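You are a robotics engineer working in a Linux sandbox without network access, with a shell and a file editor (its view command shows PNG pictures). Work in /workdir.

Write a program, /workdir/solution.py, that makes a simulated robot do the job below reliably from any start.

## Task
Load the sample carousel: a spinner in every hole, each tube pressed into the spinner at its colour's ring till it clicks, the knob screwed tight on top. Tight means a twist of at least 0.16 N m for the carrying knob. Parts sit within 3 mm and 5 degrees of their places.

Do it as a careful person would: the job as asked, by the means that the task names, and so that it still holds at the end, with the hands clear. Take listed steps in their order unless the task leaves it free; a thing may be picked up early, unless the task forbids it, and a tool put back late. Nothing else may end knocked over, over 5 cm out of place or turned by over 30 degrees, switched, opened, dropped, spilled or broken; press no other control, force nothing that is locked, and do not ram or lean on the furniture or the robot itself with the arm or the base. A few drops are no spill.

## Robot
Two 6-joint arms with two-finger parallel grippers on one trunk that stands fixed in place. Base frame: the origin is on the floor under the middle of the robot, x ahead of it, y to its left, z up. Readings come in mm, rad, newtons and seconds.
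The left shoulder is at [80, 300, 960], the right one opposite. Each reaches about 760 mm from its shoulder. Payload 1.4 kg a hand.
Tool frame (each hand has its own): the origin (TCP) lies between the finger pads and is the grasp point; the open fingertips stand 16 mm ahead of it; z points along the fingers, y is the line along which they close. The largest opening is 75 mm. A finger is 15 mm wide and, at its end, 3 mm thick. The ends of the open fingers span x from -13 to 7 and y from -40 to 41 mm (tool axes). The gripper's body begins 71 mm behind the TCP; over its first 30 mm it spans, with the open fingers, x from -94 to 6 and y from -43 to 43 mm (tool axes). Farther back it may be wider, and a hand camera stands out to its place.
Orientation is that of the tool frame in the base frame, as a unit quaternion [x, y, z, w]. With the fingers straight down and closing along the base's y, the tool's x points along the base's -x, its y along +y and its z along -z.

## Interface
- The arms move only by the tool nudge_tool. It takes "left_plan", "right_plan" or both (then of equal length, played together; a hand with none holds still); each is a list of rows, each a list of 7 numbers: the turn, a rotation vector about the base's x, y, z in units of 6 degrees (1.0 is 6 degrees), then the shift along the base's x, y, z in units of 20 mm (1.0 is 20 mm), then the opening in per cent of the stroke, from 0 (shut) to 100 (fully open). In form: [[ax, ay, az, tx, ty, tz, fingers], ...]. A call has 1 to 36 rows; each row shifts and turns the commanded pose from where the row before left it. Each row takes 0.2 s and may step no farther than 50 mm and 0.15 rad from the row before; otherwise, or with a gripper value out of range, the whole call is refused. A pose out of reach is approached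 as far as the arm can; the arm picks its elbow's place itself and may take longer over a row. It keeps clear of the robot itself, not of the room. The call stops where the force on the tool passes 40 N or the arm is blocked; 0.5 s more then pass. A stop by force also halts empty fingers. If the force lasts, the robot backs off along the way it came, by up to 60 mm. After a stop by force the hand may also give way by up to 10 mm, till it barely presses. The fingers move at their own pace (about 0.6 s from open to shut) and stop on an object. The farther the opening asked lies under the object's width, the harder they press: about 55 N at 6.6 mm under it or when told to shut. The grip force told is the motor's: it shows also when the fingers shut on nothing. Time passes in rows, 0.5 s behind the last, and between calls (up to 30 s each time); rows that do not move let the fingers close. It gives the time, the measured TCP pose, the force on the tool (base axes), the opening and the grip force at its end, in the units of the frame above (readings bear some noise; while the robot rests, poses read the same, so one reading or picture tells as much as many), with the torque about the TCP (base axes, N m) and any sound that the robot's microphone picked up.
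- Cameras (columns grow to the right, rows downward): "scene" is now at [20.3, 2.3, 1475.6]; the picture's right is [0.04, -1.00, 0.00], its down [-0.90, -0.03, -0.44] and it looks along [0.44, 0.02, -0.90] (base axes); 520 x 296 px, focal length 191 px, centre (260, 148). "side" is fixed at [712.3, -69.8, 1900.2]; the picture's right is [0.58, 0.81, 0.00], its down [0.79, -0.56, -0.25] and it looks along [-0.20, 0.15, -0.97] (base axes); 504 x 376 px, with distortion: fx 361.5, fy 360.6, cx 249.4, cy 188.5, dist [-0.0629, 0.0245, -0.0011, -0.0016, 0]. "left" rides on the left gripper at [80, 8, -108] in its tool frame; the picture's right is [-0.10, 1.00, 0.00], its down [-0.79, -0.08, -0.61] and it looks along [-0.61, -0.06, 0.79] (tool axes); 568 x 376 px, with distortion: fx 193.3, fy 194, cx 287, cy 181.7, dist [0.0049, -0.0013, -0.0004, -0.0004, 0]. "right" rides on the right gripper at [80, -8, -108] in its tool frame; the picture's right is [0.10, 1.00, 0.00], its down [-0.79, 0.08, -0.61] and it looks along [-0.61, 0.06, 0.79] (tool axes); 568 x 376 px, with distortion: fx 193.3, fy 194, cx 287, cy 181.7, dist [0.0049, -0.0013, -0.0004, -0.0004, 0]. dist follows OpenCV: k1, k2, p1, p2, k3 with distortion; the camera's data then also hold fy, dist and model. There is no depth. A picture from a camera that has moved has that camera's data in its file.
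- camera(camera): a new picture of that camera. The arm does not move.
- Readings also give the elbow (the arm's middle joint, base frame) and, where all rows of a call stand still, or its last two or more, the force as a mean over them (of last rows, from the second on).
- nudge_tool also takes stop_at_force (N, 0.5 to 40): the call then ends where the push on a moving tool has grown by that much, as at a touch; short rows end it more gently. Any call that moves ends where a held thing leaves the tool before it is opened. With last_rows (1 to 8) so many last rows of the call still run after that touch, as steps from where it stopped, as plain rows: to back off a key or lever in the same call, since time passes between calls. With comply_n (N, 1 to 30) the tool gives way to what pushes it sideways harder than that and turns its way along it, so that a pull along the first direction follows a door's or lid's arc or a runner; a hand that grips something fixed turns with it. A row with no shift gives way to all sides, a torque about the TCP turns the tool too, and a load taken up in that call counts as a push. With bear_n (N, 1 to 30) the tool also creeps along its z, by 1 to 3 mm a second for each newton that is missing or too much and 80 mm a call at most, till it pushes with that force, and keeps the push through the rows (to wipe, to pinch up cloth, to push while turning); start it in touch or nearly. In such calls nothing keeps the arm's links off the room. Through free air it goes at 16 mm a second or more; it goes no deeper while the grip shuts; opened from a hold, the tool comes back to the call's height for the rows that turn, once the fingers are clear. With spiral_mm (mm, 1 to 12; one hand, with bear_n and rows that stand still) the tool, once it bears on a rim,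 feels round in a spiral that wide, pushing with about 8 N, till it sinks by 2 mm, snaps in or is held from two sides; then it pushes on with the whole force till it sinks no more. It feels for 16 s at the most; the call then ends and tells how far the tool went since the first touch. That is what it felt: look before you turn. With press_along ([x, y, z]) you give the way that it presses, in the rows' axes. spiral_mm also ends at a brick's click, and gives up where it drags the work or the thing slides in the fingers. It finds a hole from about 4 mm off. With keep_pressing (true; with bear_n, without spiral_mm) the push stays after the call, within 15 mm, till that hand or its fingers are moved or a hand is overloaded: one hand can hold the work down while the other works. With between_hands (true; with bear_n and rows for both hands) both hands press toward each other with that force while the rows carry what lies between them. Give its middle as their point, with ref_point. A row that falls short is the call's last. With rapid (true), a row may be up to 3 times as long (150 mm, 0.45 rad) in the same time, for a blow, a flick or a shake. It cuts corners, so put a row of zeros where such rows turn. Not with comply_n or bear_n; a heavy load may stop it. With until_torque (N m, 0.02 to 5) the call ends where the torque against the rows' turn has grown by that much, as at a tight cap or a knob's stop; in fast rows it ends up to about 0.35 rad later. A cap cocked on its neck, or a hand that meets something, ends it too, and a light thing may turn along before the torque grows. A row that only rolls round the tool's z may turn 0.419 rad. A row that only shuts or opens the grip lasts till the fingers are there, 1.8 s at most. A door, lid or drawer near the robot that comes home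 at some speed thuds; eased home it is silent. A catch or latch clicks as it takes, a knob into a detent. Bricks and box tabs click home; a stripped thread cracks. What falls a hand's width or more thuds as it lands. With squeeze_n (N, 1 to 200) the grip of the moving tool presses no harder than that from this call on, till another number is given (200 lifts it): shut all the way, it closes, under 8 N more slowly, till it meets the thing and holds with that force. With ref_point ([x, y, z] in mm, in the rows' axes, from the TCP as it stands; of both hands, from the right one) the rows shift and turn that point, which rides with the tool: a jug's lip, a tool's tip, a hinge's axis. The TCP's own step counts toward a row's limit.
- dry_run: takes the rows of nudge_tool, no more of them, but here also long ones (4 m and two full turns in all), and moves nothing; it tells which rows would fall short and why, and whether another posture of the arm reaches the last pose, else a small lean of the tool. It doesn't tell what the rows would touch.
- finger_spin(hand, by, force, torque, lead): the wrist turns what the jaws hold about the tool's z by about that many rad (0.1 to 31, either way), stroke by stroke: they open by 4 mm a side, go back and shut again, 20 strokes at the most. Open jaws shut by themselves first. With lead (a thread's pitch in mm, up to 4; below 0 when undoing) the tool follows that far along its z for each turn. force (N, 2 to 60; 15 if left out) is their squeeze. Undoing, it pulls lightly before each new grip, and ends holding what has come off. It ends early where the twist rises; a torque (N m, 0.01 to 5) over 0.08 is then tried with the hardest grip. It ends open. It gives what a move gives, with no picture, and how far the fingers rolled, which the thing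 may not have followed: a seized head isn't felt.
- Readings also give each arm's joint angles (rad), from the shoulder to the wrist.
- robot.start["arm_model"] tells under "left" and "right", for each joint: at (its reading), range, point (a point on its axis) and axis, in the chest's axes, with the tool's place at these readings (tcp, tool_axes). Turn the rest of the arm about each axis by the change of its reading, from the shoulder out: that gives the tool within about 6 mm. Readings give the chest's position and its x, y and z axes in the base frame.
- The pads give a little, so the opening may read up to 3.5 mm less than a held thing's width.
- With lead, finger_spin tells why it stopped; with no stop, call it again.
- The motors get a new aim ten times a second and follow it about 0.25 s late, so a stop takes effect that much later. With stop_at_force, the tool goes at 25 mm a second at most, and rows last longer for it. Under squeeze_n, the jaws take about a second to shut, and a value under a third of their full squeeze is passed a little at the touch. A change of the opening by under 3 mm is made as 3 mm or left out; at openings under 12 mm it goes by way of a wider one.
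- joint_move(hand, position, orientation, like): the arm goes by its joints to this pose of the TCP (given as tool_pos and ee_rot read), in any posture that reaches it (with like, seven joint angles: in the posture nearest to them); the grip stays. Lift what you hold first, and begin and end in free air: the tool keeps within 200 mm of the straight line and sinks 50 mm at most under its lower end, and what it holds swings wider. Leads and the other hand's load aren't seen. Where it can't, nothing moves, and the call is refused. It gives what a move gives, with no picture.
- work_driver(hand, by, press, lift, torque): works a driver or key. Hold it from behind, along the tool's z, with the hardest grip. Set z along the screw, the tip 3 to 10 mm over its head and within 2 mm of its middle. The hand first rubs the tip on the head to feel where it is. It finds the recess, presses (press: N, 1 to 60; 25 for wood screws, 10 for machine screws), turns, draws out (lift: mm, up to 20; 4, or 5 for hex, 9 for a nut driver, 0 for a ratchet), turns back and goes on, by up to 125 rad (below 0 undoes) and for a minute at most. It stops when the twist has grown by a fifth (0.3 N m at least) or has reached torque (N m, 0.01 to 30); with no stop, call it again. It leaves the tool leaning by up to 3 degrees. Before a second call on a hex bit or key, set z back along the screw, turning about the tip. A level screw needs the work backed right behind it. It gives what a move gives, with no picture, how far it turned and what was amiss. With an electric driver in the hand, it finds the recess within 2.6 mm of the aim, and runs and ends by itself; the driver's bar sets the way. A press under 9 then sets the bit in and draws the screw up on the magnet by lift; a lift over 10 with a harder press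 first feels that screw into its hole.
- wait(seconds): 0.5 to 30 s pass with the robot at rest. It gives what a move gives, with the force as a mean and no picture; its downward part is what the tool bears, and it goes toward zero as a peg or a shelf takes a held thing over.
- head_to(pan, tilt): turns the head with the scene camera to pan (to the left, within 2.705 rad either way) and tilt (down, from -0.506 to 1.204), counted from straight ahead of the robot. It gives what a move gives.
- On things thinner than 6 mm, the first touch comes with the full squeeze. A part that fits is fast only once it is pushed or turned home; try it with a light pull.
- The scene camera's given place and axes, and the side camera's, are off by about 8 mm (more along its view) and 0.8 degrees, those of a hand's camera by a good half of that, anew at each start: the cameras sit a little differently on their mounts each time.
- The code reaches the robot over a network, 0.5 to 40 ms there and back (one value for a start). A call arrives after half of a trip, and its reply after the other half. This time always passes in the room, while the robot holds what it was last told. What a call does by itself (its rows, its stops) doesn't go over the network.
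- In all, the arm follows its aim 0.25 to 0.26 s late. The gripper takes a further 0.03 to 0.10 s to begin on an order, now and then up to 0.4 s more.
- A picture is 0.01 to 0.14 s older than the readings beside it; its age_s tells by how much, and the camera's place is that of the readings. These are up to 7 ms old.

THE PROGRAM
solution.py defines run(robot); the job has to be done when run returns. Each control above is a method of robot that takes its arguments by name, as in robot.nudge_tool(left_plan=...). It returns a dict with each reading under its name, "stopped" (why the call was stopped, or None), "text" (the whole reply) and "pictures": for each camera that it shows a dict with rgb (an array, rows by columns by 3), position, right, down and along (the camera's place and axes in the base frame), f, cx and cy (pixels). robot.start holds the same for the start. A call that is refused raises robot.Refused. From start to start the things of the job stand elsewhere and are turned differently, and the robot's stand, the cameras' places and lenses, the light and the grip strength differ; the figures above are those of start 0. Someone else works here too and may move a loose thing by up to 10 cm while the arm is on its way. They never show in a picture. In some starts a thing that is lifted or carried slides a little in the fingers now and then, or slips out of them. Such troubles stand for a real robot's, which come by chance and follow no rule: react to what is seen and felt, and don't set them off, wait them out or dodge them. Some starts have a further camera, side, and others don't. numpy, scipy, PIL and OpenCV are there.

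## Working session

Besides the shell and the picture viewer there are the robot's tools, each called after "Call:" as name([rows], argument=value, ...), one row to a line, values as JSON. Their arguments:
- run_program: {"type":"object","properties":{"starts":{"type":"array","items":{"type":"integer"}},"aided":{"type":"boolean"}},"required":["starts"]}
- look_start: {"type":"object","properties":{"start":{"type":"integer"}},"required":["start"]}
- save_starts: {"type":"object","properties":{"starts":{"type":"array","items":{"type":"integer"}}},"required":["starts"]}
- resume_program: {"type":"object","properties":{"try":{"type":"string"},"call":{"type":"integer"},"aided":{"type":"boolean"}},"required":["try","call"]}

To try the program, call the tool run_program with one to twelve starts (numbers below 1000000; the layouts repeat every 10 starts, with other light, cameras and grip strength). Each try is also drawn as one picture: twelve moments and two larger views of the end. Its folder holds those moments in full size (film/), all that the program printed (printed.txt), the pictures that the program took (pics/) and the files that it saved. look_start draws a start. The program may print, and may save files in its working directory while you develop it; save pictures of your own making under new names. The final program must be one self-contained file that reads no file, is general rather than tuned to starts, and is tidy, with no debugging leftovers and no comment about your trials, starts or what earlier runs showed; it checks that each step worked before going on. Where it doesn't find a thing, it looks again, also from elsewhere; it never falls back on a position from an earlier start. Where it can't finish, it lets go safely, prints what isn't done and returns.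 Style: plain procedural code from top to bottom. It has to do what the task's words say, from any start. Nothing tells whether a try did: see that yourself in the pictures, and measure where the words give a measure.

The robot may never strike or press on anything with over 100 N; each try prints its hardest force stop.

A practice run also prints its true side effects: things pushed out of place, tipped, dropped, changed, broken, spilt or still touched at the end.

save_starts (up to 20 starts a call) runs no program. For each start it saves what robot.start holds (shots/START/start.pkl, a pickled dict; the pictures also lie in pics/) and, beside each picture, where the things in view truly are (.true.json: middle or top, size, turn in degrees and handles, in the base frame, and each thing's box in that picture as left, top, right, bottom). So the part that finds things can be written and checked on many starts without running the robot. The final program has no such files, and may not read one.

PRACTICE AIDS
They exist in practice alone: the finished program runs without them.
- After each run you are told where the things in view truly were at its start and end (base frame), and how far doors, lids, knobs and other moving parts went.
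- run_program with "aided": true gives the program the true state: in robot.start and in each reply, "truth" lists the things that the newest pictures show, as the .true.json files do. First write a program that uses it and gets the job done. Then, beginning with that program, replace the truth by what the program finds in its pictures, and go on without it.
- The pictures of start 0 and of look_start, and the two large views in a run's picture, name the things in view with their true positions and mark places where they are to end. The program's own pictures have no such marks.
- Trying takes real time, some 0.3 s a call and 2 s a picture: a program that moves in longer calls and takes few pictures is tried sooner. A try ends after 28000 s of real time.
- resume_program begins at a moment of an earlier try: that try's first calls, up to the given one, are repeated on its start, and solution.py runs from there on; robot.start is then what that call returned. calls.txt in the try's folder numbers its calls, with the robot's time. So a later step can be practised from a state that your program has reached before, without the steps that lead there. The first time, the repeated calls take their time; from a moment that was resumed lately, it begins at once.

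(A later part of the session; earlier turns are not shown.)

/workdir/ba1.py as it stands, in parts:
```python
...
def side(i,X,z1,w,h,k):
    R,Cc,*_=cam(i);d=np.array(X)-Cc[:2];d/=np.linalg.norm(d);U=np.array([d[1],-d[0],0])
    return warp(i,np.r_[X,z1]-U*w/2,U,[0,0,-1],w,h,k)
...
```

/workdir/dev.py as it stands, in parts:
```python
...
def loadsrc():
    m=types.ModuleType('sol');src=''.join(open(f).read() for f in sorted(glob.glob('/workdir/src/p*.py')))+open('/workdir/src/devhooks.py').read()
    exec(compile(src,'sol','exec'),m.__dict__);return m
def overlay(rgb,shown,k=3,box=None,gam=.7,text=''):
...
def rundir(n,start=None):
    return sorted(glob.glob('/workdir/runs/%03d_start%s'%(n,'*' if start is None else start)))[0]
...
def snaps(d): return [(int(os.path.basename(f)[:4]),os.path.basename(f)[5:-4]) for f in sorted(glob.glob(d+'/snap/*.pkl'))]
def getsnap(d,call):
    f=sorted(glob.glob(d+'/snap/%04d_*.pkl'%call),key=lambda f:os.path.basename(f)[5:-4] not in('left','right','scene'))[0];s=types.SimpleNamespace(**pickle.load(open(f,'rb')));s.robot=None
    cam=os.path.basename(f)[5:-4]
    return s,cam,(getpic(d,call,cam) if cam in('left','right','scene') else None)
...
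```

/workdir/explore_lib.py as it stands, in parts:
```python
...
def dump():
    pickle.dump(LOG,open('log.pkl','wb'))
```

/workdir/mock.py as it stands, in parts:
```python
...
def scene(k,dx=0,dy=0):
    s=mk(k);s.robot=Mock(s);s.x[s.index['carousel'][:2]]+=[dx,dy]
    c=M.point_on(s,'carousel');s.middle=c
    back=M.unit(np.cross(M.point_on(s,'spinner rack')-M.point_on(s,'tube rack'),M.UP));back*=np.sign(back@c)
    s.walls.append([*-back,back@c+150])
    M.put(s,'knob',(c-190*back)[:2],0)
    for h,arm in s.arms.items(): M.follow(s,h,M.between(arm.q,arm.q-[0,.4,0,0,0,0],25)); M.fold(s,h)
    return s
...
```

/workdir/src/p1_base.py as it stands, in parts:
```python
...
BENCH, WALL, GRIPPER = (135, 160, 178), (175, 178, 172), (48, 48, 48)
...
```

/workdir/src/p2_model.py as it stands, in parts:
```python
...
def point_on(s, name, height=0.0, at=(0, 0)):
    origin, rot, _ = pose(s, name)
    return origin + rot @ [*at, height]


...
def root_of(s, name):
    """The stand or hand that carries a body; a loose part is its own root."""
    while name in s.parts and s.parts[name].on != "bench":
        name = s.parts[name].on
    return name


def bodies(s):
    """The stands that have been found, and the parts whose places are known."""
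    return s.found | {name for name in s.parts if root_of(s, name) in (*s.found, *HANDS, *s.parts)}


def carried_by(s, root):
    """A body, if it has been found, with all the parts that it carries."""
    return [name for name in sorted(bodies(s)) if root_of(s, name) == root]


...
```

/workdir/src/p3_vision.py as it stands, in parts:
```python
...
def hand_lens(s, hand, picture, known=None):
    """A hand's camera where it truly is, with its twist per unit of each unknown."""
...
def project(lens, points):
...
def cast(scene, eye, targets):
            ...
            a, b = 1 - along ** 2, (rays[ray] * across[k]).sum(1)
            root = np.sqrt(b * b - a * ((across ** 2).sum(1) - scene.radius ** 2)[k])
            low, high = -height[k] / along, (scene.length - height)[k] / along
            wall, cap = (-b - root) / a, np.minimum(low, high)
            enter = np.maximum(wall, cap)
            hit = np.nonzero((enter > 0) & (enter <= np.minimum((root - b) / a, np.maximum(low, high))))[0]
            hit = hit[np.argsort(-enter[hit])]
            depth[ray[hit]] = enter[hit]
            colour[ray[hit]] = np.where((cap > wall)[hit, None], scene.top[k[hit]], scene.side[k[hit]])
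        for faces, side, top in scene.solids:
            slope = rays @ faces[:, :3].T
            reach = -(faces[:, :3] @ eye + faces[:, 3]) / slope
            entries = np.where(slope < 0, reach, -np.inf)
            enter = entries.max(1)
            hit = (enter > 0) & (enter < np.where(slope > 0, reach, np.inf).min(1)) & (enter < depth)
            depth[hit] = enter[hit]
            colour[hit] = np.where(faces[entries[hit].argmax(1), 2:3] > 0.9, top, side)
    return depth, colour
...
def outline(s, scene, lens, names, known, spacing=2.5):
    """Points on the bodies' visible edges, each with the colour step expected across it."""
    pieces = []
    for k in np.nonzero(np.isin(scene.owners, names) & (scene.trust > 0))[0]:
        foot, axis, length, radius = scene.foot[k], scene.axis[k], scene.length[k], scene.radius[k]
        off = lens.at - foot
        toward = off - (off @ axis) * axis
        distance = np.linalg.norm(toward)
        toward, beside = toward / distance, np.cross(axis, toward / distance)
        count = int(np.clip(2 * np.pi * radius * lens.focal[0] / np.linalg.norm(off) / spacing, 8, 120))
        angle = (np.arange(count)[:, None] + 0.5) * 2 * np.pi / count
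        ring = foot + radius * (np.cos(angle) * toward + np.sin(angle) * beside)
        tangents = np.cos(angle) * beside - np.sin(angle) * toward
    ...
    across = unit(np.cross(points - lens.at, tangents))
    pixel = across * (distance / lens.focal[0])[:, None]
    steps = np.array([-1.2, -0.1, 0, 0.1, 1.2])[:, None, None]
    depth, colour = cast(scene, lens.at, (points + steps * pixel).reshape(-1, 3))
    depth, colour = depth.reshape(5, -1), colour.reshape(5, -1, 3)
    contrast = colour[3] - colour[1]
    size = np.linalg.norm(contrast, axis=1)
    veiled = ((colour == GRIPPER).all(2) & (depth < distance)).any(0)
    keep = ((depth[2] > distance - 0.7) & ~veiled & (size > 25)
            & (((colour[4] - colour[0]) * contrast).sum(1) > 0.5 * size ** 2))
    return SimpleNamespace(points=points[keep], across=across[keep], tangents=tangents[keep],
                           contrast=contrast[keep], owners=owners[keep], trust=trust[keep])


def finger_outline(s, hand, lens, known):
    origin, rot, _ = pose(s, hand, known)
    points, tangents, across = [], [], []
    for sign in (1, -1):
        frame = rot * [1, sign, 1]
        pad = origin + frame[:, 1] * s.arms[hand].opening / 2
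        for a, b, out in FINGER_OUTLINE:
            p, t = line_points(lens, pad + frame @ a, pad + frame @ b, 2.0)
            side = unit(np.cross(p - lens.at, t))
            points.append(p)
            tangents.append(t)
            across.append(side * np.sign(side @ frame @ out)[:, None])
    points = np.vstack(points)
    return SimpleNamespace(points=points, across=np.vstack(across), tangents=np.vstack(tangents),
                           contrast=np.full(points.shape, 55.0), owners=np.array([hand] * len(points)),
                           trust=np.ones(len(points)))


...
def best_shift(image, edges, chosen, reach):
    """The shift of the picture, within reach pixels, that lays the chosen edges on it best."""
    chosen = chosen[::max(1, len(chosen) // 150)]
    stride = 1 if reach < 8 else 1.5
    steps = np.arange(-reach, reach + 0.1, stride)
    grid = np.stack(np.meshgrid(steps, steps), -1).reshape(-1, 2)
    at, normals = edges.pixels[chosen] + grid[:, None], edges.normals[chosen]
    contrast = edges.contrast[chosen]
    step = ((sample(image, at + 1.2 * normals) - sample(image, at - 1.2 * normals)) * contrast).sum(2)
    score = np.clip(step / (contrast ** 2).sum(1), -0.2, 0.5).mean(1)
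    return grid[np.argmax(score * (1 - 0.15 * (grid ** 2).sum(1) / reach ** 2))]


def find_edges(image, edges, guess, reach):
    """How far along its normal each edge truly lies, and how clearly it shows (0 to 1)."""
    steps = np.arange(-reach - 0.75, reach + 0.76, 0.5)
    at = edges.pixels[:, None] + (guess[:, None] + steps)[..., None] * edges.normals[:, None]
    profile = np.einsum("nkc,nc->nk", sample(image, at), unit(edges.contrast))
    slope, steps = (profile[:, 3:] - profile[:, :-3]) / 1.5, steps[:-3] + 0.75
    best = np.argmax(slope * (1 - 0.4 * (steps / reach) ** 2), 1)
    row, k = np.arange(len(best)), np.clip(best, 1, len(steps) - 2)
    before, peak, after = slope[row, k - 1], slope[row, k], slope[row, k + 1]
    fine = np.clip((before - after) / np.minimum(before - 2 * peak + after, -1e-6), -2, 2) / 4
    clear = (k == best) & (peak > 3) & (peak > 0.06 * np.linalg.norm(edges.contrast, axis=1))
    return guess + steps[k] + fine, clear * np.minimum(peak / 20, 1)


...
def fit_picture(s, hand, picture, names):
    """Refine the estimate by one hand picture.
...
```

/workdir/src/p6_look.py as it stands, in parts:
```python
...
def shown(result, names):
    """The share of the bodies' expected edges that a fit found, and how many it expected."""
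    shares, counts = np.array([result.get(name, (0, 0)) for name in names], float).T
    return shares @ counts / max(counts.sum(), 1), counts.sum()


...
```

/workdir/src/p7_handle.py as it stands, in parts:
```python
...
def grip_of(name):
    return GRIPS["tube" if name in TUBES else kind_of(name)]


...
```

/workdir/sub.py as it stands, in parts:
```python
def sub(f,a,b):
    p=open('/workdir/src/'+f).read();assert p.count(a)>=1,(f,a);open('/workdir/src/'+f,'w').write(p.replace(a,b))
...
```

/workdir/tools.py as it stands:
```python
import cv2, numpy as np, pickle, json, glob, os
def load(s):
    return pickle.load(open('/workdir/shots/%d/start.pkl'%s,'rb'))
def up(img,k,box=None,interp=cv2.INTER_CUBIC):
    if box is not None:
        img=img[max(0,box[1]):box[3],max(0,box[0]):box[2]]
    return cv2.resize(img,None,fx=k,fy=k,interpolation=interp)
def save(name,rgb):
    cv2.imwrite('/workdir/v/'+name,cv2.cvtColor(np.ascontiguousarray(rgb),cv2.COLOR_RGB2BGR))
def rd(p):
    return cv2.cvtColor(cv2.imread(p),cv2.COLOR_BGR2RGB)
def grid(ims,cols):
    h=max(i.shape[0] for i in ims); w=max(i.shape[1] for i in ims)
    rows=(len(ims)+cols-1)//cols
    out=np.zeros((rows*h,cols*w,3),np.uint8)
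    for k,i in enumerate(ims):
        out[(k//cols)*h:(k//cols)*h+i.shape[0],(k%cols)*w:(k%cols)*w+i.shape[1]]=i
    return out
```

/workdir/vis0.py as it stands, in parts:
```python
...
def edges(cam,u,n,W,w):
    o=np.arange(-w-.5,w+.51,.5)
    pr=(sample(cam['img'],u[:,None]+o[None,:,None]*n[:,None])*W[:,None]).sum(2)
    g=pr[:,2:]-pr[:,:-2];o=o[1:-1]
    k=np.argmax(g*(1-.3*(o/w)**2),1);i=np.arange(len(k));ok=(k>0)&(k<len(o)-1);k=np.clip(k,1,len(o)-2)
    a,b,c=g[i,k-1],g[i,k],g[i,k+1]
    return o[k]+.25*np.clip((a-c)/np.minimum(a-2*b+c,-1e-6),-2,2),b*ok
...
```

```bash
cd /workdir; cat dev.py; cat mock.py; cat build.py; cat t17.py; cat /tmp/f.sh
```

```text
import sys,types,pickle,time,copy
from tools import *
np.set_printoptions(precision=2,suppress=True,linewidth=200)
def loadsrc():
    m=types.ModuleType('sol');src=''.join(open(f).read() for f in sorted(glob.glob('/workdir/src/p*.py')))+open('/workdir/src/devhooks.py').read()
    exec(compile(src,'sol','exec'),m.__dict__);return m
def overlay(rgb,shown,k=3,box=None,gam=.7,text=''):
    im=up((255*(rgb/255.)**gam).astype('u1'),k).copy()
    if shown is not None:
        e,rest,ok=shown
        for u,o in zip(e.pixels,ok):
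            cv2.circle(im,tuple(np.round((u*k+(k-1)/2)*16).astype(int)),12,(0,255,0) if o else (255,0,255),-1,cv2.LINE_AA,4)
    im=im[::-1,::-1]
    if box is not None: im=im[max(0,box[1])*k:box[3]*k,max(0,box[0])*k:box[2]*k]
    im=np.ascontiguousarray(im);cv2.putText(im,text,(5,20),0,0.6,(255,255,0),2)
    return im
def wire(M,s,hand,pic,names,k=8,centre=None,half=(40,40),gam=.6,text=''):
    """zoomed crop with the model's edges as dots"""
    known={};lens=M.hand_lens(s,hand,pic,known)
    e=M.joined(M.outline(s,M.draw_scene(s,known),lens,names,known,spacing=1.2),M.finger_outline(s,hand,lens,known) if hand in names else None)
    u=M.project(lens,np.array(centre)[None])[0].round().astype(int)
    x0,y0=max(u[0]-half[0],0),max(u[1]-half[1],0)
    im=up((255*(pic['rgb']/255.)**gam).astype('u1'),k,(x0,y0,u[0]+half[0],u[1]+half[1])).copy()
    if e is not None:
        for p in M.project(lens,e.points): cv2.circle(im,tuple(np.round(((p-[x0,y0])*k+(k-1)/2)*16).astype(int)),16,(255,0,0),-1,cv2.LINE_AA,4)
    im=np.ascontiguousarray(im[::-1,::-1]);cv2.putText(im,text,(5,20),0,0.6,(255,255,0),2)
    return im

def rundir(n,start=None):
    return sorted(glob.glob('/workdir/runs/%03d_start%s'%(n,'*' if start is None else start)))[0]
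def getpic(d,call,cam):
    S=[c for c,t in snaps(d) if t==cam];F=sorted((f for f in glob.glob(d+'/pics/*_%s.json'%cam) if not os.path.basename(f).startswith('000')),key=lambda f:int(os.path.basename(f).split('_')[0]))
    f=F[S.index(call)-len(S)]
    j=json.load(open(f));j['rgb']=rd(f[:-4]+'png');return j
def snaps(d): return [(int(os.path.basename(f)[:4]),os.path.basename(f)[5:-4]) for f in sorted(glob.glob(d+'/snap/*.pkl'))]
def getsnap(d,call):
    f=sorted(glob.glob(d+'/snap/%04d_*.pkl'%call),key=lambda f:os.path.basename(f)[5:-4] not in('left','right','scene'))[0];s=types.SimpleNamespace(**pickle.load(open(f,'rb')));s.robot=None
    cam=os.path.basename(f)[5:-4]
    return s,cam,(getpic(d,call,cam) if cam in('left','right','scene') else None)
def getcalls(d):
    out=[];f=open(d+'/calls.pkl','rb')
    while True:
        try: out.append(pickle.load(f))
        except EOFError: return out
"offline logic test: ideal vision, backlash-type friction"
from t5 import *
import os
class Mock:
    class Refused(Exception): pass
    def __init__(m,s):
        m.s=s; m.start=s.now; m.q={h:s.arms[h].q.copy() for h in M.HANDS}; m.cmd={h:M.forward(s.arms[h],s.arms[h].q)[:2] for h in M.HANDS}
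        m.open={h:75. for h in M.HANDS}; m.n=0; m.rows=0; m.turned=0; m.grip={h:None for h in M.HANDS}; m.mingap=99
    def reply(m,**k):
        m.n+=1;o=dict(text='',stopped=None,**k)
        for h in M.HANDS:
            o[h+'_joint angles']=np.insert(m.q[h],2,0); o[h+'_opening']=m.open[h]; o[h+'_grip_force']=0; o[h+'_ft_force']=[0,0,0]
            o[h+'_wrist_torque']=[0,0,0.4*(m.turned>5*6.28)]
        return o
    def joint_move(m,hand,position,like,orientation):
        m.cmd[hand]=M.forward(m.s.arms[hand],np.delete(like,2))[:2]; return m.reply()
    def nudge_tool(m,left_plan=None,right_plan=None,**k):
        h='left' if left_plan else 'right';s=m.s;arm=s.arms[h];rows=np.array(left_plan or right_plan);m.rows+=len(rows)
        assert len(rows)<=36 and M.length_of(rows[:,3:6]).max()<=2.5 and M.length_of(rows[:,:3]).max()*6*M.DEG<=.15
        tcp,rot=m.cmd[h];extra={}
        for r in rows:
            tcp=tcp+20*r[3:6];rot=M.turn(r[:3]*6*M.DEG)@rot
            c=M.inverse(arm,tcp,rot)
            if M.length_of(M.forward(arm,c)[0]-tcp)>3: print('OUT OF REACH',h,tcp)
            m.cmd[h]=tcp,rot;lag=M.lag_at(types.SimpleNamespace(**{**vars(arm),'lag':M.LAG}),m.q[h])
            q=np.clip(m.q[h],c-lag[1],c-lag[0]);g=m.grip[h]
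            if g and g in M.TUBES and s.parts[g].on in M.SPINNERS: extra['heard']='snap'
            elif g=='knob' and s.parts[g].on=='carousel':
                d=-M.wrap(M.bearing(M.forward(arm,q)[1][:,2])-M.bearing(M.forward(arm,m.q[h])[1][:,2]));m.turned+=d;m.q[h]=q
                s.x[s.index['knob'][2]]=max(-7.7,-m.turned/6.28*1.6)
            else: m.q[h]=q
            want=r[6]*.75
            if want<1 and m.grip[h]: pass
            elif want<1:
                p=M.true_tool(s,h,m.q[h])[0];near=[(99,None)]
                for n in s.parts:
                    o,ax,_=M.pose(s,n);z=(p-o)@ax[:,2]
                    if 0<z<(185 if n in M.TUBES else 78): near.append((M.length_of(p-o-z*ax[:,2]),n))
                d,n=min(near);m.grip[h]=n if d<8 else None;m.open[h]=M.grip_of(n).width if d<8 else 0
            else: m.open[h]=want;m.grip[h]=None
        return m.reply(**extra)
    def head_to(m,**k): return m.reply()
M.photograph=lambda s,c:(setattr(s.robot,'n',s.robot.n+1),None)[1]
M.fit_picture=lambda s,h,p,names:{n:(.8,60) for n in names}
M.fit_glass=lambda *a:100
def scene(k,dx=0,dy=0):
    s=mk(k);s.robot=Mock(s);s.x[s.index['carousel'][:2]]+=[dx,dy]
    c=M.point_on(s,'carousel');s.middle=c
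    back=M.unit(np.cross(M.point_on(s,'spinner rack')-M.point_on(s,'tube rack'),M.UP));back*=np.sign(back@c)
    s.walls.append([*-back,back@c+150])
    M.put(s,'knob',(c-190*back)[:2],0)
    for h,arm in s.arms.items(): M.follow(s,h,M.between(arm.q,arm.q-[0,.4,0,0,0,0],25)); M.fold(s,h)
    return s
if __name__=='__main__':
    M.Logged=lambda r:r; M.survey=lambda s:None
    for a in sys.argv[1:]:
        t=time.time();s=scene(*map(int,a.split(',')));M.new_state=(lambda f:lambda r:s if r is s.robot else f(r))(M.new_state)
        M.run(s.robot);print(a,'calls',s.robot.n,'rows',s.robot.rows,'%.0fs'%(time.time()-t),flush=True)
"""build.py final | build.py <devscript.py>"""
import sys,glob
src=''.join(open(f).read() for f in sorted(glob.glob('/workdir/src/p*.py')))
if sys.argv[1]=='final':
    src=''.join(l for l in src.splitlines(True) if not l.rstrip().endswith('#DEV'))
else:
    src+=open('/workdir/src/devhooks.py').read()
    if sys.argv[1]!='dev': src+='\n\n'+open(sys.argv[1]).read()
src=src.replace('import cv2\n','import cv2\n',1)
compile(src,'solution.py','exec')
open('/workdir/solution.py','w').write(src);print(len(src.splitlines()),'lines')
from dev import *
M=loadsrc()
def view(run,start,call,k=2):
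    s,cam,pic=getsnap(rundir(run,start),call)
    r=M.fit_picture(s,cam,pic,sorted(M.bodies(s)))
    return overlay(pic['rgb'],s.shown,k=k,text='%d/%d call %d'%(run,start,call))
if __name__=='__main__':
    a=[tuple(map(int,x.split(','))) for x in sys.argv[1:]]
    ims=[view(*x) for x in a]
    if len(ims)%2: ims.append(ims[0]*0)
    save('t17.png',np.vstack([np.hstack(ims[i:i+2]) for i in range(0,len(ims),2)]))
grep -v -E "follow|look|steer|line up|reach miss|gripped|in hand|SEATED|LOWERED|STROKE|push" $1 | cut -c1-170 | awk '/^Traceback|^  File/ && !/line/ {next} {print}' | tail -${2:-70}
```

```bash
cd /workdir; cat > t21.py <<'E'
"share statistics over a run's pictures: t21.py run [step] [starts]"
from dev import *
M=loadsrc()
run=int(sys.argv[1]);step=int(sys.argv[2]) if len(sys.argv)>2 else 1
out=[]
for d in sorted(glob.glob('runs/%03d_start*'%run)):
    st=int(d.split('start')[1])
    if len(sys.argv)>3 and str(st) not in sys.argv[3:]: continue
    S=[(c,t) for c,t in snaps(d) if t in('left','right')]
    for c,t in S[::step]:
        s,cam,pic=getsnap(d,c)
        if not all(n in s.parts for n in M.TUBES) or c<60: continue
        names=sorted(M.bodies(s))
        r=M.fit_picture(s,cam,pic,names)
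        roots={root:M.shown(r,M.carried_by(s,root)) for root in {M.root_of(s,n) for n in names}-set(M.HANDS)}
        out.append((st,c,cam,r,roots,{n:s.parts[n].on for n in s.parts}))
pickle.dump(out,open('/tmp/shares.pkl','wb'))
for root in M.STANDS+('knob',):
    v=np.array([(*o[4][root],o[0],o[1]) for o in out if root in o[4] and o[4][root][1]>50])
    if len(v): print(root,len(v),np.percentile(v[:,0],[0,1,5,25,50]),[(int(a[2]),int(a[3]),round(a[0],2),int(a[1])) for a in v[np.argsort(v[:,0])[:6]]])
for n in M.TUBES:
    v=np.array([(*o[3][n],o[0],o[1]) for o in out if n in o[3] and o[3][n][1]>25])
    if len(v): print(n,len(v),np.percentile(v[:,0],[0,1,5,25,50]),[(int(a[2]),int(a[3]),round(a[0],2),int(a[1])) for a in v[np.argsort(v[:,0])[:4]]])
E
ls runs | tail -8; for d in runs/020*; do echo $d $(ls $d/snap | wc -l); done; time python t21.py 20 3
```

```text
018_start6
019_start6
020_start20
020_start21
020_start23
020_start26
020_start28
020_start29
runs/020_start20 66
runs/020_start21 36
runs/020_start23 175
runs/020_start26 35
runs/020_start28 345
runs/020_start29 35
carousel 156 [0.13 0.19 0.32 0.6  0.68] [(28, 127, np.float64(0.13), 83), (26, 76, np.float64(0.19), 69), (21, 73, np.float64(0.2), 75), (23, 67, np.float64(0.23), 108), (20, 140, np.float64(0.26), 105), (28, 67, np.float64(0.28), 130)]
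spinner rack 47 [0.35 0.37 0.46 0.6  0.66] [(20, 118, np.float64(0.35), 77), (20, 75, np.float64(0.39), 119), (28, 705, np.float64(0.44), 73), (20, 61, np.float64(0.5), 149), (28, 208, np.float64(0.52), 81), (28, 761, np.float64(0.53), 70)]
tube rack 59 [0.13 0.19 0.3  0.47 0.56] [(28, 348, np.float64(0.13), 329), (23, 81, np.float64(0.24), 76), (23, 178, np.float64(0.29), 111), (23, 93, np.float64(0.3), 73), (28, 222, np.float64(0.35), 111), (28, 200, np.float64(0.37), 109)]
knob 4 [0.58 0.59 0.61 0.7  0.76] [(20, 140, np.float64(0.58), 77), (23, 101, np.float64(0.74), 61), (28, 774, np.float64(0.78), 81), (20, 113, np.float64(0.81), 52)]
red tube 43 [0.18 0.24 0.32 0.46 0.62] [(28, 222, np.float64(0.18), 38), (28, 200, np.float64(0.31), 35), (28, 636, np.float64(0.31), 35), (28, 216, np.float64(0.34), 35)]
blue tube 55 [0.08 0.17 0.34 0.53 0.63] [(28, 348, np.float64(0.08), 38), (28, 290, np.float64(0.25), 61), (28, 788, np.float64(0.3), 30), (28, 489, np.float64(0.36), 66)]
yellow tube 67 [0.   0.14 0.36 0.54 0.64] [(28, 348, np.float64(0.0), 32), (23, 128, np.float64(0.22), 32), (23, 122, np.float64(0.25), 32), (23, 81, np.float64(0.35), 43)]
green tube 44 [0.48 0.5  0.55 0.62 0.7 ] [(28, 605, np.float64(0.48), 33), (23, 346, np.float64(0.51), 59), (28, 615, np.float64(0.55), 33), (28, 593, np.float64(0.55), 31)]
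white tube 52 [0.   0.   0.03 0.21 0.44] [(28, 398, np.float64(0.0), 28), (28, 524, np.float64(0.0), 29), (28, 405, np.float64(0.0), 26), (28, 283, np.float64(0.05), 44)]
purple tube 49 [0.03 0.03 0.41 0.55 0.66] [(28, 348, np.float64(0.03), 35), (23, 178, np.float64(0.03), 32), (28, 290, np.float64(0.4), 48), (28, 537, np.float64(0.43), 30)]
orange tube 38 [0.   0.07 0.27 0.48 0.65] [(28, 348, np.float64(0.0), 40), (28, 283, np.float64(0.19), 42), (28, 705, np.float64(0.28), 64), (23, 362, np.float64(0.36), 61)]
black tube 39 [0.   0.08 0.25 0.5  0.6 ] [(28, 348, np.float64(0.0), 41), (28, 200, np.float64(0.22), 32), (28, 222, np.float64(0.25), 32), (28, 216, np.float64(0.25), 32)]
real	0m43.853s
user	1m25.412s
sys	0m0.463s
```

```bash
cd /workdir; python t17.py 20,28,348 20,23,178 20,28,127 20,23,81; grep -n -E "^\[(34[0-9]|35[0-9]) " runs/020_start28/log.txt | cut -c1-260
```

```text
459:[340 1101s] follow left n 29 move [-19.19 -92.59  80.9   24.18   1.99   1.32] miss [-0.11 -0.52  1.6  -0.97  0.13  0.4 ] mm [-0.6   0.45 -6.26]
460:[341 1107s] follow right n 25 move [-51.39 -39.53 -37.13  99.75 -60.92 -25.61] miss [ 0.11 -0.4   0.    0.06  0.41  0.4 ] mm [-0.73 -0.5   1.11]
461:[343 1110s] overview tube rack [   0.67  470.48  287.54    1.78    0.63  434.48 -212.46    2.09]
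462:[344 1113s] view left az -10.00 dist 270 dip 48.00 aside 0.00 hidden 0.00
463:[345 1117s] follow left n 13 move [  1.52  45.79 -26.64  -5.15  -5.34 -10.25] miss [ 0.37 -0.24  0.29 -0.81  0.13  0.22] mm [ 1.94 -2.11  0.62]
464:[346 1118s] recognise left tube rack [  0.66 470.48 295.54   1.78] share 0.14 of 346
465:[346 1119s] recognise left tube rack [  0.24 422.48 343.54   0.16] share 0.03 of 276
466:[346 1119s] recognise left tube rack [  0.24 518.48 255.54   0.26] share 0.10 of 326
467:[346 1119s] view left az 60.00 dist 270 dip 38.00 aside -0.30 hidden 0.00
468:[347 1123s] follow left n 10 move [ 21.53  18.4  -19.32   8.8   32.23  70.14] miss [-0.28  0.28 -0.22 -0.03 -0.32 -0.52] mm [ 1.03  0.96 -1.03]
469:[348 1124s] recognise left tube rack [  0.6  474.48 283.54   1.78] share 0.16 of 340
470:[348 1124s] recognise left tube rack [  0.26 454.48 219.54   0.42] share 0.04 of 371
471:[348 1124s] view left az -60.00 dist 270 dip 48.00 aside 0.00 hidden 0.00
472:[349 1131s] follow left n 13 move [ -30.17   -3.14    2.52   10.02  -40.93 -128.28] miss [ 0.09  0.22  0.57 -0.22 -0.09  0.11] mm [-1.37 -1.03 -3.94]
473:[350 1132s] recognise left tube rack [  0.62 474.48 303.54   1.78] share 0.13 of 363
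474:[351 1134s] view right az 20.00 dist 270 dip 48.00 aside 0.00 hidden 0.00
475:[352 1138s] follow right n 12 move [ 10.59  41.3  -20.    -2.71  -4.51  -5.93] miss [-0.27 -0.39  0.47 -0.73 -0.02  0.26] mm [ 1.18 -1.03  0.1 ]
476:[353 1139s] recognise right tube rack [   0.7   446.48 -216.46    2.09] share 0.81 of 311
477:[353 1139s] view right az -60.00 dist 270 dip 48.00 aside 0.00 hidden 0.00
478:[354 1142s] follow right n 12 move [ 11.18  27.06 -31.33  25.22  16.37  89.83] miss [ 0.05 -0.54 -0.24  0.22 -0.39 -0.17] mm [-0.76  1.32  4.49]
479:[355 1144s] recognise right tube rack [   0.49  455.7  -209.89    2.25] share 0.76 of 338
480:[355 1144s] PLAN white tube to 4 right cost 1.24 tilt 78.00 depth 122.68
481:[357 1152s] follow right n 31 move [  29.06  -27.74   88.44 -122.88   49.02  -59.17] miss [ 0.34  0.52  0.14  0.04  0.02 -0.02] mm [-1.72  0.49 -3.14]
482:[358 1154s] look right blackT:0.79/33 blueT:0.68/37 carousel:0.34/96 orangeT:0.81/37 purpleT:0.61/18 redT:0.73/30 S1:0.87/67 S2:0.53/59 S3:0.79/61 S4:0.75/20 S5:0.86/35 S6:0.75/20 tube rack:0.63/118 whiteT:0.06/50 yellowT:0.59/37 ROOTS carousel:0.65/364 tu
483:[358 1154s] SETBACK load_tube (4,) the white tube is not where it was 
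500:[359 1156s] recognise right tube rack [   0.5   430.04 -213.81    2.09] share 0.58 of 359
501:[359 1156s] PLAN white tube to 4 right cost 1.25 tilt 78.00 depth 122.68
```

View /workdir/v/t17.png

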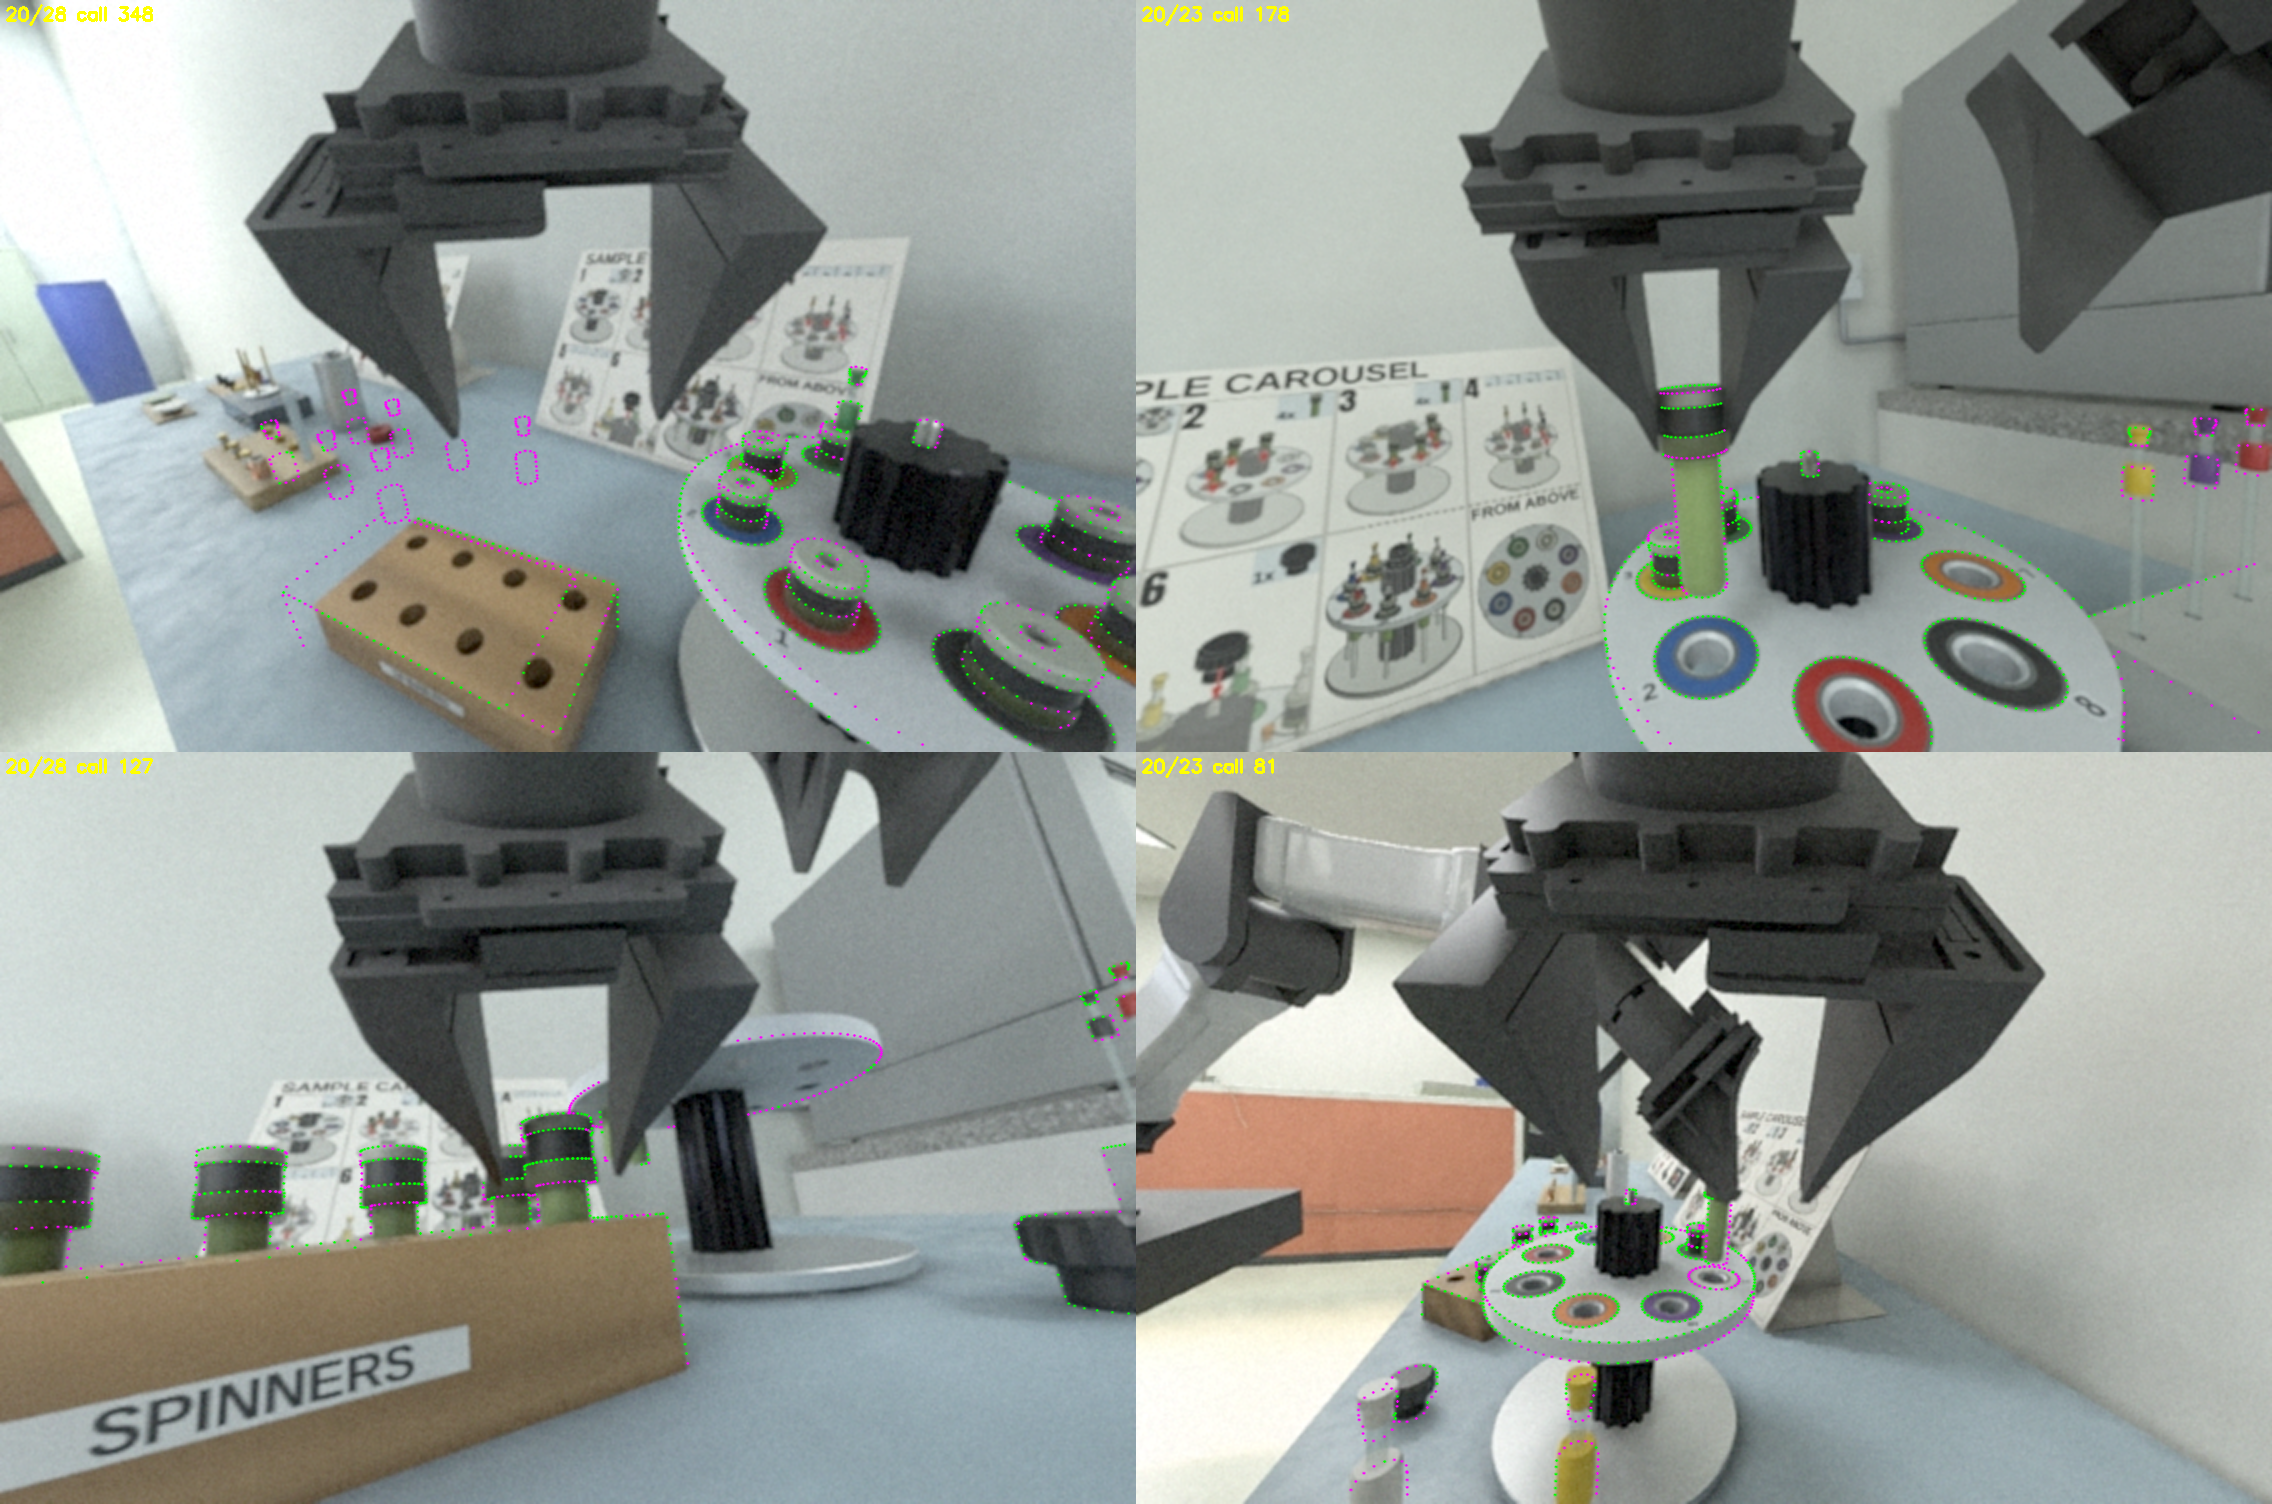

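```bash
cd /workdir; cat sub.py; cp -r src src_bak2; cat > /tmp/e.py <<'E'
from sub import *
sub('p3_vision.py','''            colour[ray[hit]] = np.where((cap > wall)[hit, None], scene.top[k[hit]], scene.side[k[hit]])
''','''            side = scene.side[k[hit]]
            end = np.where(along[hit, None] < 0, scene.top[k[hit]], 0.7 * side)
            colour[ray[hit]] = np.where((cap > wall)[hit, None], end, side)
''')
sub('p3_vision.py','''    """Points on the bodies' visible edges, each with the colour step expected across it."""''',
'''    """Points on the bodies' visible edges, each with the colour step expected across it.

    Between a pale thing and the wall or a white tube, the light decides which side is the brighter.
    """''')
sub('p3_vision.py','''    keep = ((depth[2] > distance - 0.7) & ~veiled & (size > 25)
            & (((colour[4] - colour[0]) * contrast).sum(1) > 0.5 * size ** 2))
    return SimpleNamespace(points=points[keep], across=across[keep], tangents=tangents[keep],
                           contrast=contrast[keep], owners=owners[keep], trust=trust[keep])
''','''    sides = colour[[1, 3]]
    either = (sides > 115).all((0, 2)) & ((sides == WALL).all(2).any(0) | (owners == "white tube"))
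    keep = ((depth[2] > distance - 0.7) & ~veiled & (size > np.where(either, 1, 25))
            & (((colour[4] - colour[0]) * contrast).sum(1) > 0.5 * size ** 2))
    contrast[either] = 25
    return SimpleNamespace(points=points[keep], across=across[keep], tangents=tangents[keep], either=either[keep],
                           contrast=contrast[keep], owners=owners[keep], trust=trust[keep])
''')
sub('p3_vision.py','''                           trust=np.ones(len(points)))''','''                           trust=np.ones(len(points)), either=np.zeros(len(points), bool))''')
sub('p3_vision.py','''    score = np.clip(step / (contrast ** 2).sum(1), -0.2, 0.5).mean(1)
''','''    step = np.where(edges.either[chosen], np.abs(step), step)
    score = np.clip(step / (contrast ** 2).sum(1), -0.2, 0.5).mean(1)
''')
sub('p3_vision.py','''    best = np.argmax(slope * (1 - 0.4''','''    slope[edges.either] = np.abs(slope[edges.either])
    best = np.argmax(slope * (1 - 0.4''')
E
python /tmp/e.py; sed -i 's/round(a\[0\],2)/float(round(a[0],2))/g' t21.py; time python t21.py 20 3; grep -E "SETBACK" runs/020_start2[38]/log.txt | cut -c1-200
```

```text
def sub(f,a,b):
    p=open('/workdir/src/'+f).read();assert p.count(a)>=1,(f,a);open('/workdir/src/'+f,'w').write(p.replace(a,b))
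def cut(f,a,b,new):
    "replace from marker a up to (not including) marker b"
    p=open('/workdir/src/'+f).read();i=p.index(a);j=p.index(b,i+1) if b else len(p);open('/workdir/src/'+f,'w').write(p[:i]+new+p[j:])
carousel 156 [0.28 0.41 0.53 0.66 0.7 ] [(20, 113, 0.28, 103), (23, 101, 0.38, 95), (20, 132, 0.43, 457), (28, 564, 0.47, 712), (20, 146, 0.48, 523), (28, 127, 0.49, 115)]
spinner rack 47 [0.35 0.37 0.46 0.59 0.65] [(20, 118, 0.35, 77), (20, 75, 0.39, 119), (28, 705, 0.44, 73), (20, 61, 0.5, 149), (23, 264, 0.5, 255), (28, 208, 0.52, 81)]
tube rack 59 [0.15 0.22 0.34 0.5  0.58] [(28, 348, 0.15, 329), (23, 81, 0.28, 76), (23, 178, 0.29, 111), (28, 222, 0.34, 111), (23, 93, 0.34, 73), (28, 200, 0.37, 109)]
knob 4 [0.55 0.55 0.58 0.73 0.8 ] [(20, 140, 0.55, 77), (20, 113, 0.79, 52), (23, 101, 0.8, 61), (28, 774, 0.81, 81)]
red tube 47 [0.16 0.23 0.32 0.45 0.6 ] [(28, 222, 0.16, 38), (28, 200, 0.31, 35), (28, 636, 0.31, 35), (28, 216, 0.34, 35)]
blue tube 56 [0.13 0.22 0.36 0.51 0.6 ] [(28, 348, 0.13, 38), (28, 788, 0.3, 30), (28, 290, 0.35, 62), (28, 489, 0.36, 66)]
yellow tube 69 [0.   0.15 0.35 0.53 0.62] [(28, 348, 0.0, 32), (23, 128, 0.22, 32), (23, 122, 0.25, 32), (23, 81, 0.35, 43)]
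green tube 48 [0.35 0.37 0.49 0.59 0.68] [(23, 319, 0.35, 37), (23, 305, 0.4, 30), (28, 605, 0.48, 33), (23, 346, 0.51, 59)]
white tube 51 [0.12 0.15 0.26 0.56 0.64] [(28, 283, 0.12, 51), (23, 81, 0.18, 33), (23, 93, 0.23, 31), (28, 355, 0.29, 45)]
purple tube 50 [0.03 0.03 0.43 0.55 0.65] [(28, 348, 0.03, 35), (23, 178, 0.03, 32), (20, 140, 0.41, 29), (28, 419, 0.45, 33)]
orange tube 39 [0.   0.09 0.29 0.48 0.64] [(28, 348, 0.0, 40), (28, 283, 0.24, 51), (28, 705, 0.3, 64), (23, 366, 0.38, 61)]
black tube 39 [0.   0.08 0.24 0.49 0.6 ] [(28, 348, 0.0, 41), (28, 200, 0.22, 32), (28, 800, 0.24, 37), (28, 222, 0.25, 32)]
runs/020_start23/log.txt:[293 945s] SETBACK load_tube (3,) the green tube is not where it was 
runs/020_start23/log.txt:[344 1130s] SETBACK load_tube (4,) the white tube is not where it was 
runs/020_start23/log.txt:[358 1172s] SETBACK load_tube (4,) the white tube is not where it was 
runs/020_start23/log.txt:[362 1179s] SETBACK load_tube (4,) the white tube is not where it was 
runs/020_start23/log.txt:[366 1186s] SETBACK load_tube (4,) the white tube is not where it was 
runs/020_start28/log.txt:[337 1090s] SETBACK load_tube (4,) the white tube is not where it was 
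runs/020_start28/log.txt:[358 1154s] SETBACK load_tube (4,) the white tube is not where it was 
runs/020_start28/log.txt:[813 2526s] SETBACK tighten_knob () the left arm stopped: out of reach 
real	0m37.825s
user	1m14.050s
sys	0m0.317s
```

```bash
cd /workdir; cat > t22.py <<'E'
"zoomed fit of a named body: t22.py name run,start,call ..."
from dev import *
M=loadsrc()
def view(name,run,start,call,k=6):
    s,cam,pic=getsnap(rundir(run,start),call)
    before=M.point_on(s,name,M.grip_of(name).height if name in s.parts else 100)
    r=M.fit_picture(s,cam,pic,sorted(M.bodies(s)))
    p=M.point_on(s,name,M.grip_of(name).height if name in s.parts else 100)
    u=M.project(M.hand_lens(s,cam,pic),p[None])[0].round().astype(int)
    H,W=pic['rgb'].shape[:2];u=np.array([W-1-u[0],H-1-u[1]]);u=np.clip(u,[50,50],[W-51,H-51])
    print(run,start,call,r.get(name),p-before)
    return overlay(pic['rgb'],s.shown,k=k,box=(u[0]-50,u[1]-50,u[0]+50,u[1]+50),text='%d/%d %d %.2f/%d'%(run,start,call,*r.get(name,(0,0))))
ims=[];name=None
for x in sys.argv[1:]:
    if x[0].isdigit(): ims.append(view(name,*map(int,x.split(','))))
    else: name=x
while len(ims)%4: ims.append(ims[0]*0)
save('t22.png',np.vstack([np.hstack(ims[i:i+4]) for i in range(0,len(ims),4)]))
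E
python t22.py "green tube" 20,23,293 "white tube" 20,23,344 20,23,358 20,23,362 20,28,337 20,28,358 20,28,283 20,28,355; python t17.py 20,20,132 20,28,564 20,20,113 20,28,222
```

```text
20 23 293 (np.float64(0.54), 50) [-0.06 -0.33 -0.42]
20 23 344 (np.float64(0.6086956521739131), 46) [-0.32 -0.08  0.58]
20 23 358 (np.float64(0.5636363636363636), 55) [-1.48 -0.48  0.2 ]
20 23 362 (np.float64(0.6181818181818182), 55) [-0.23 -1.21  0.11]
20 28 337 (np.float64(0.23529411764705882), 51) [ 0.06  0.01 -0.05]
20 28 358 (np.float64(0.32075471698113206), 53) [-1.02  0.62 -0.33]
20 28 283 (np.float64(0.11764705882352941), 51) [-0.09 -0.06  0.29]
20 28 355 (np.float64(0.28888888888888886), 45) [-0.51 -0.45 -0.12]
```

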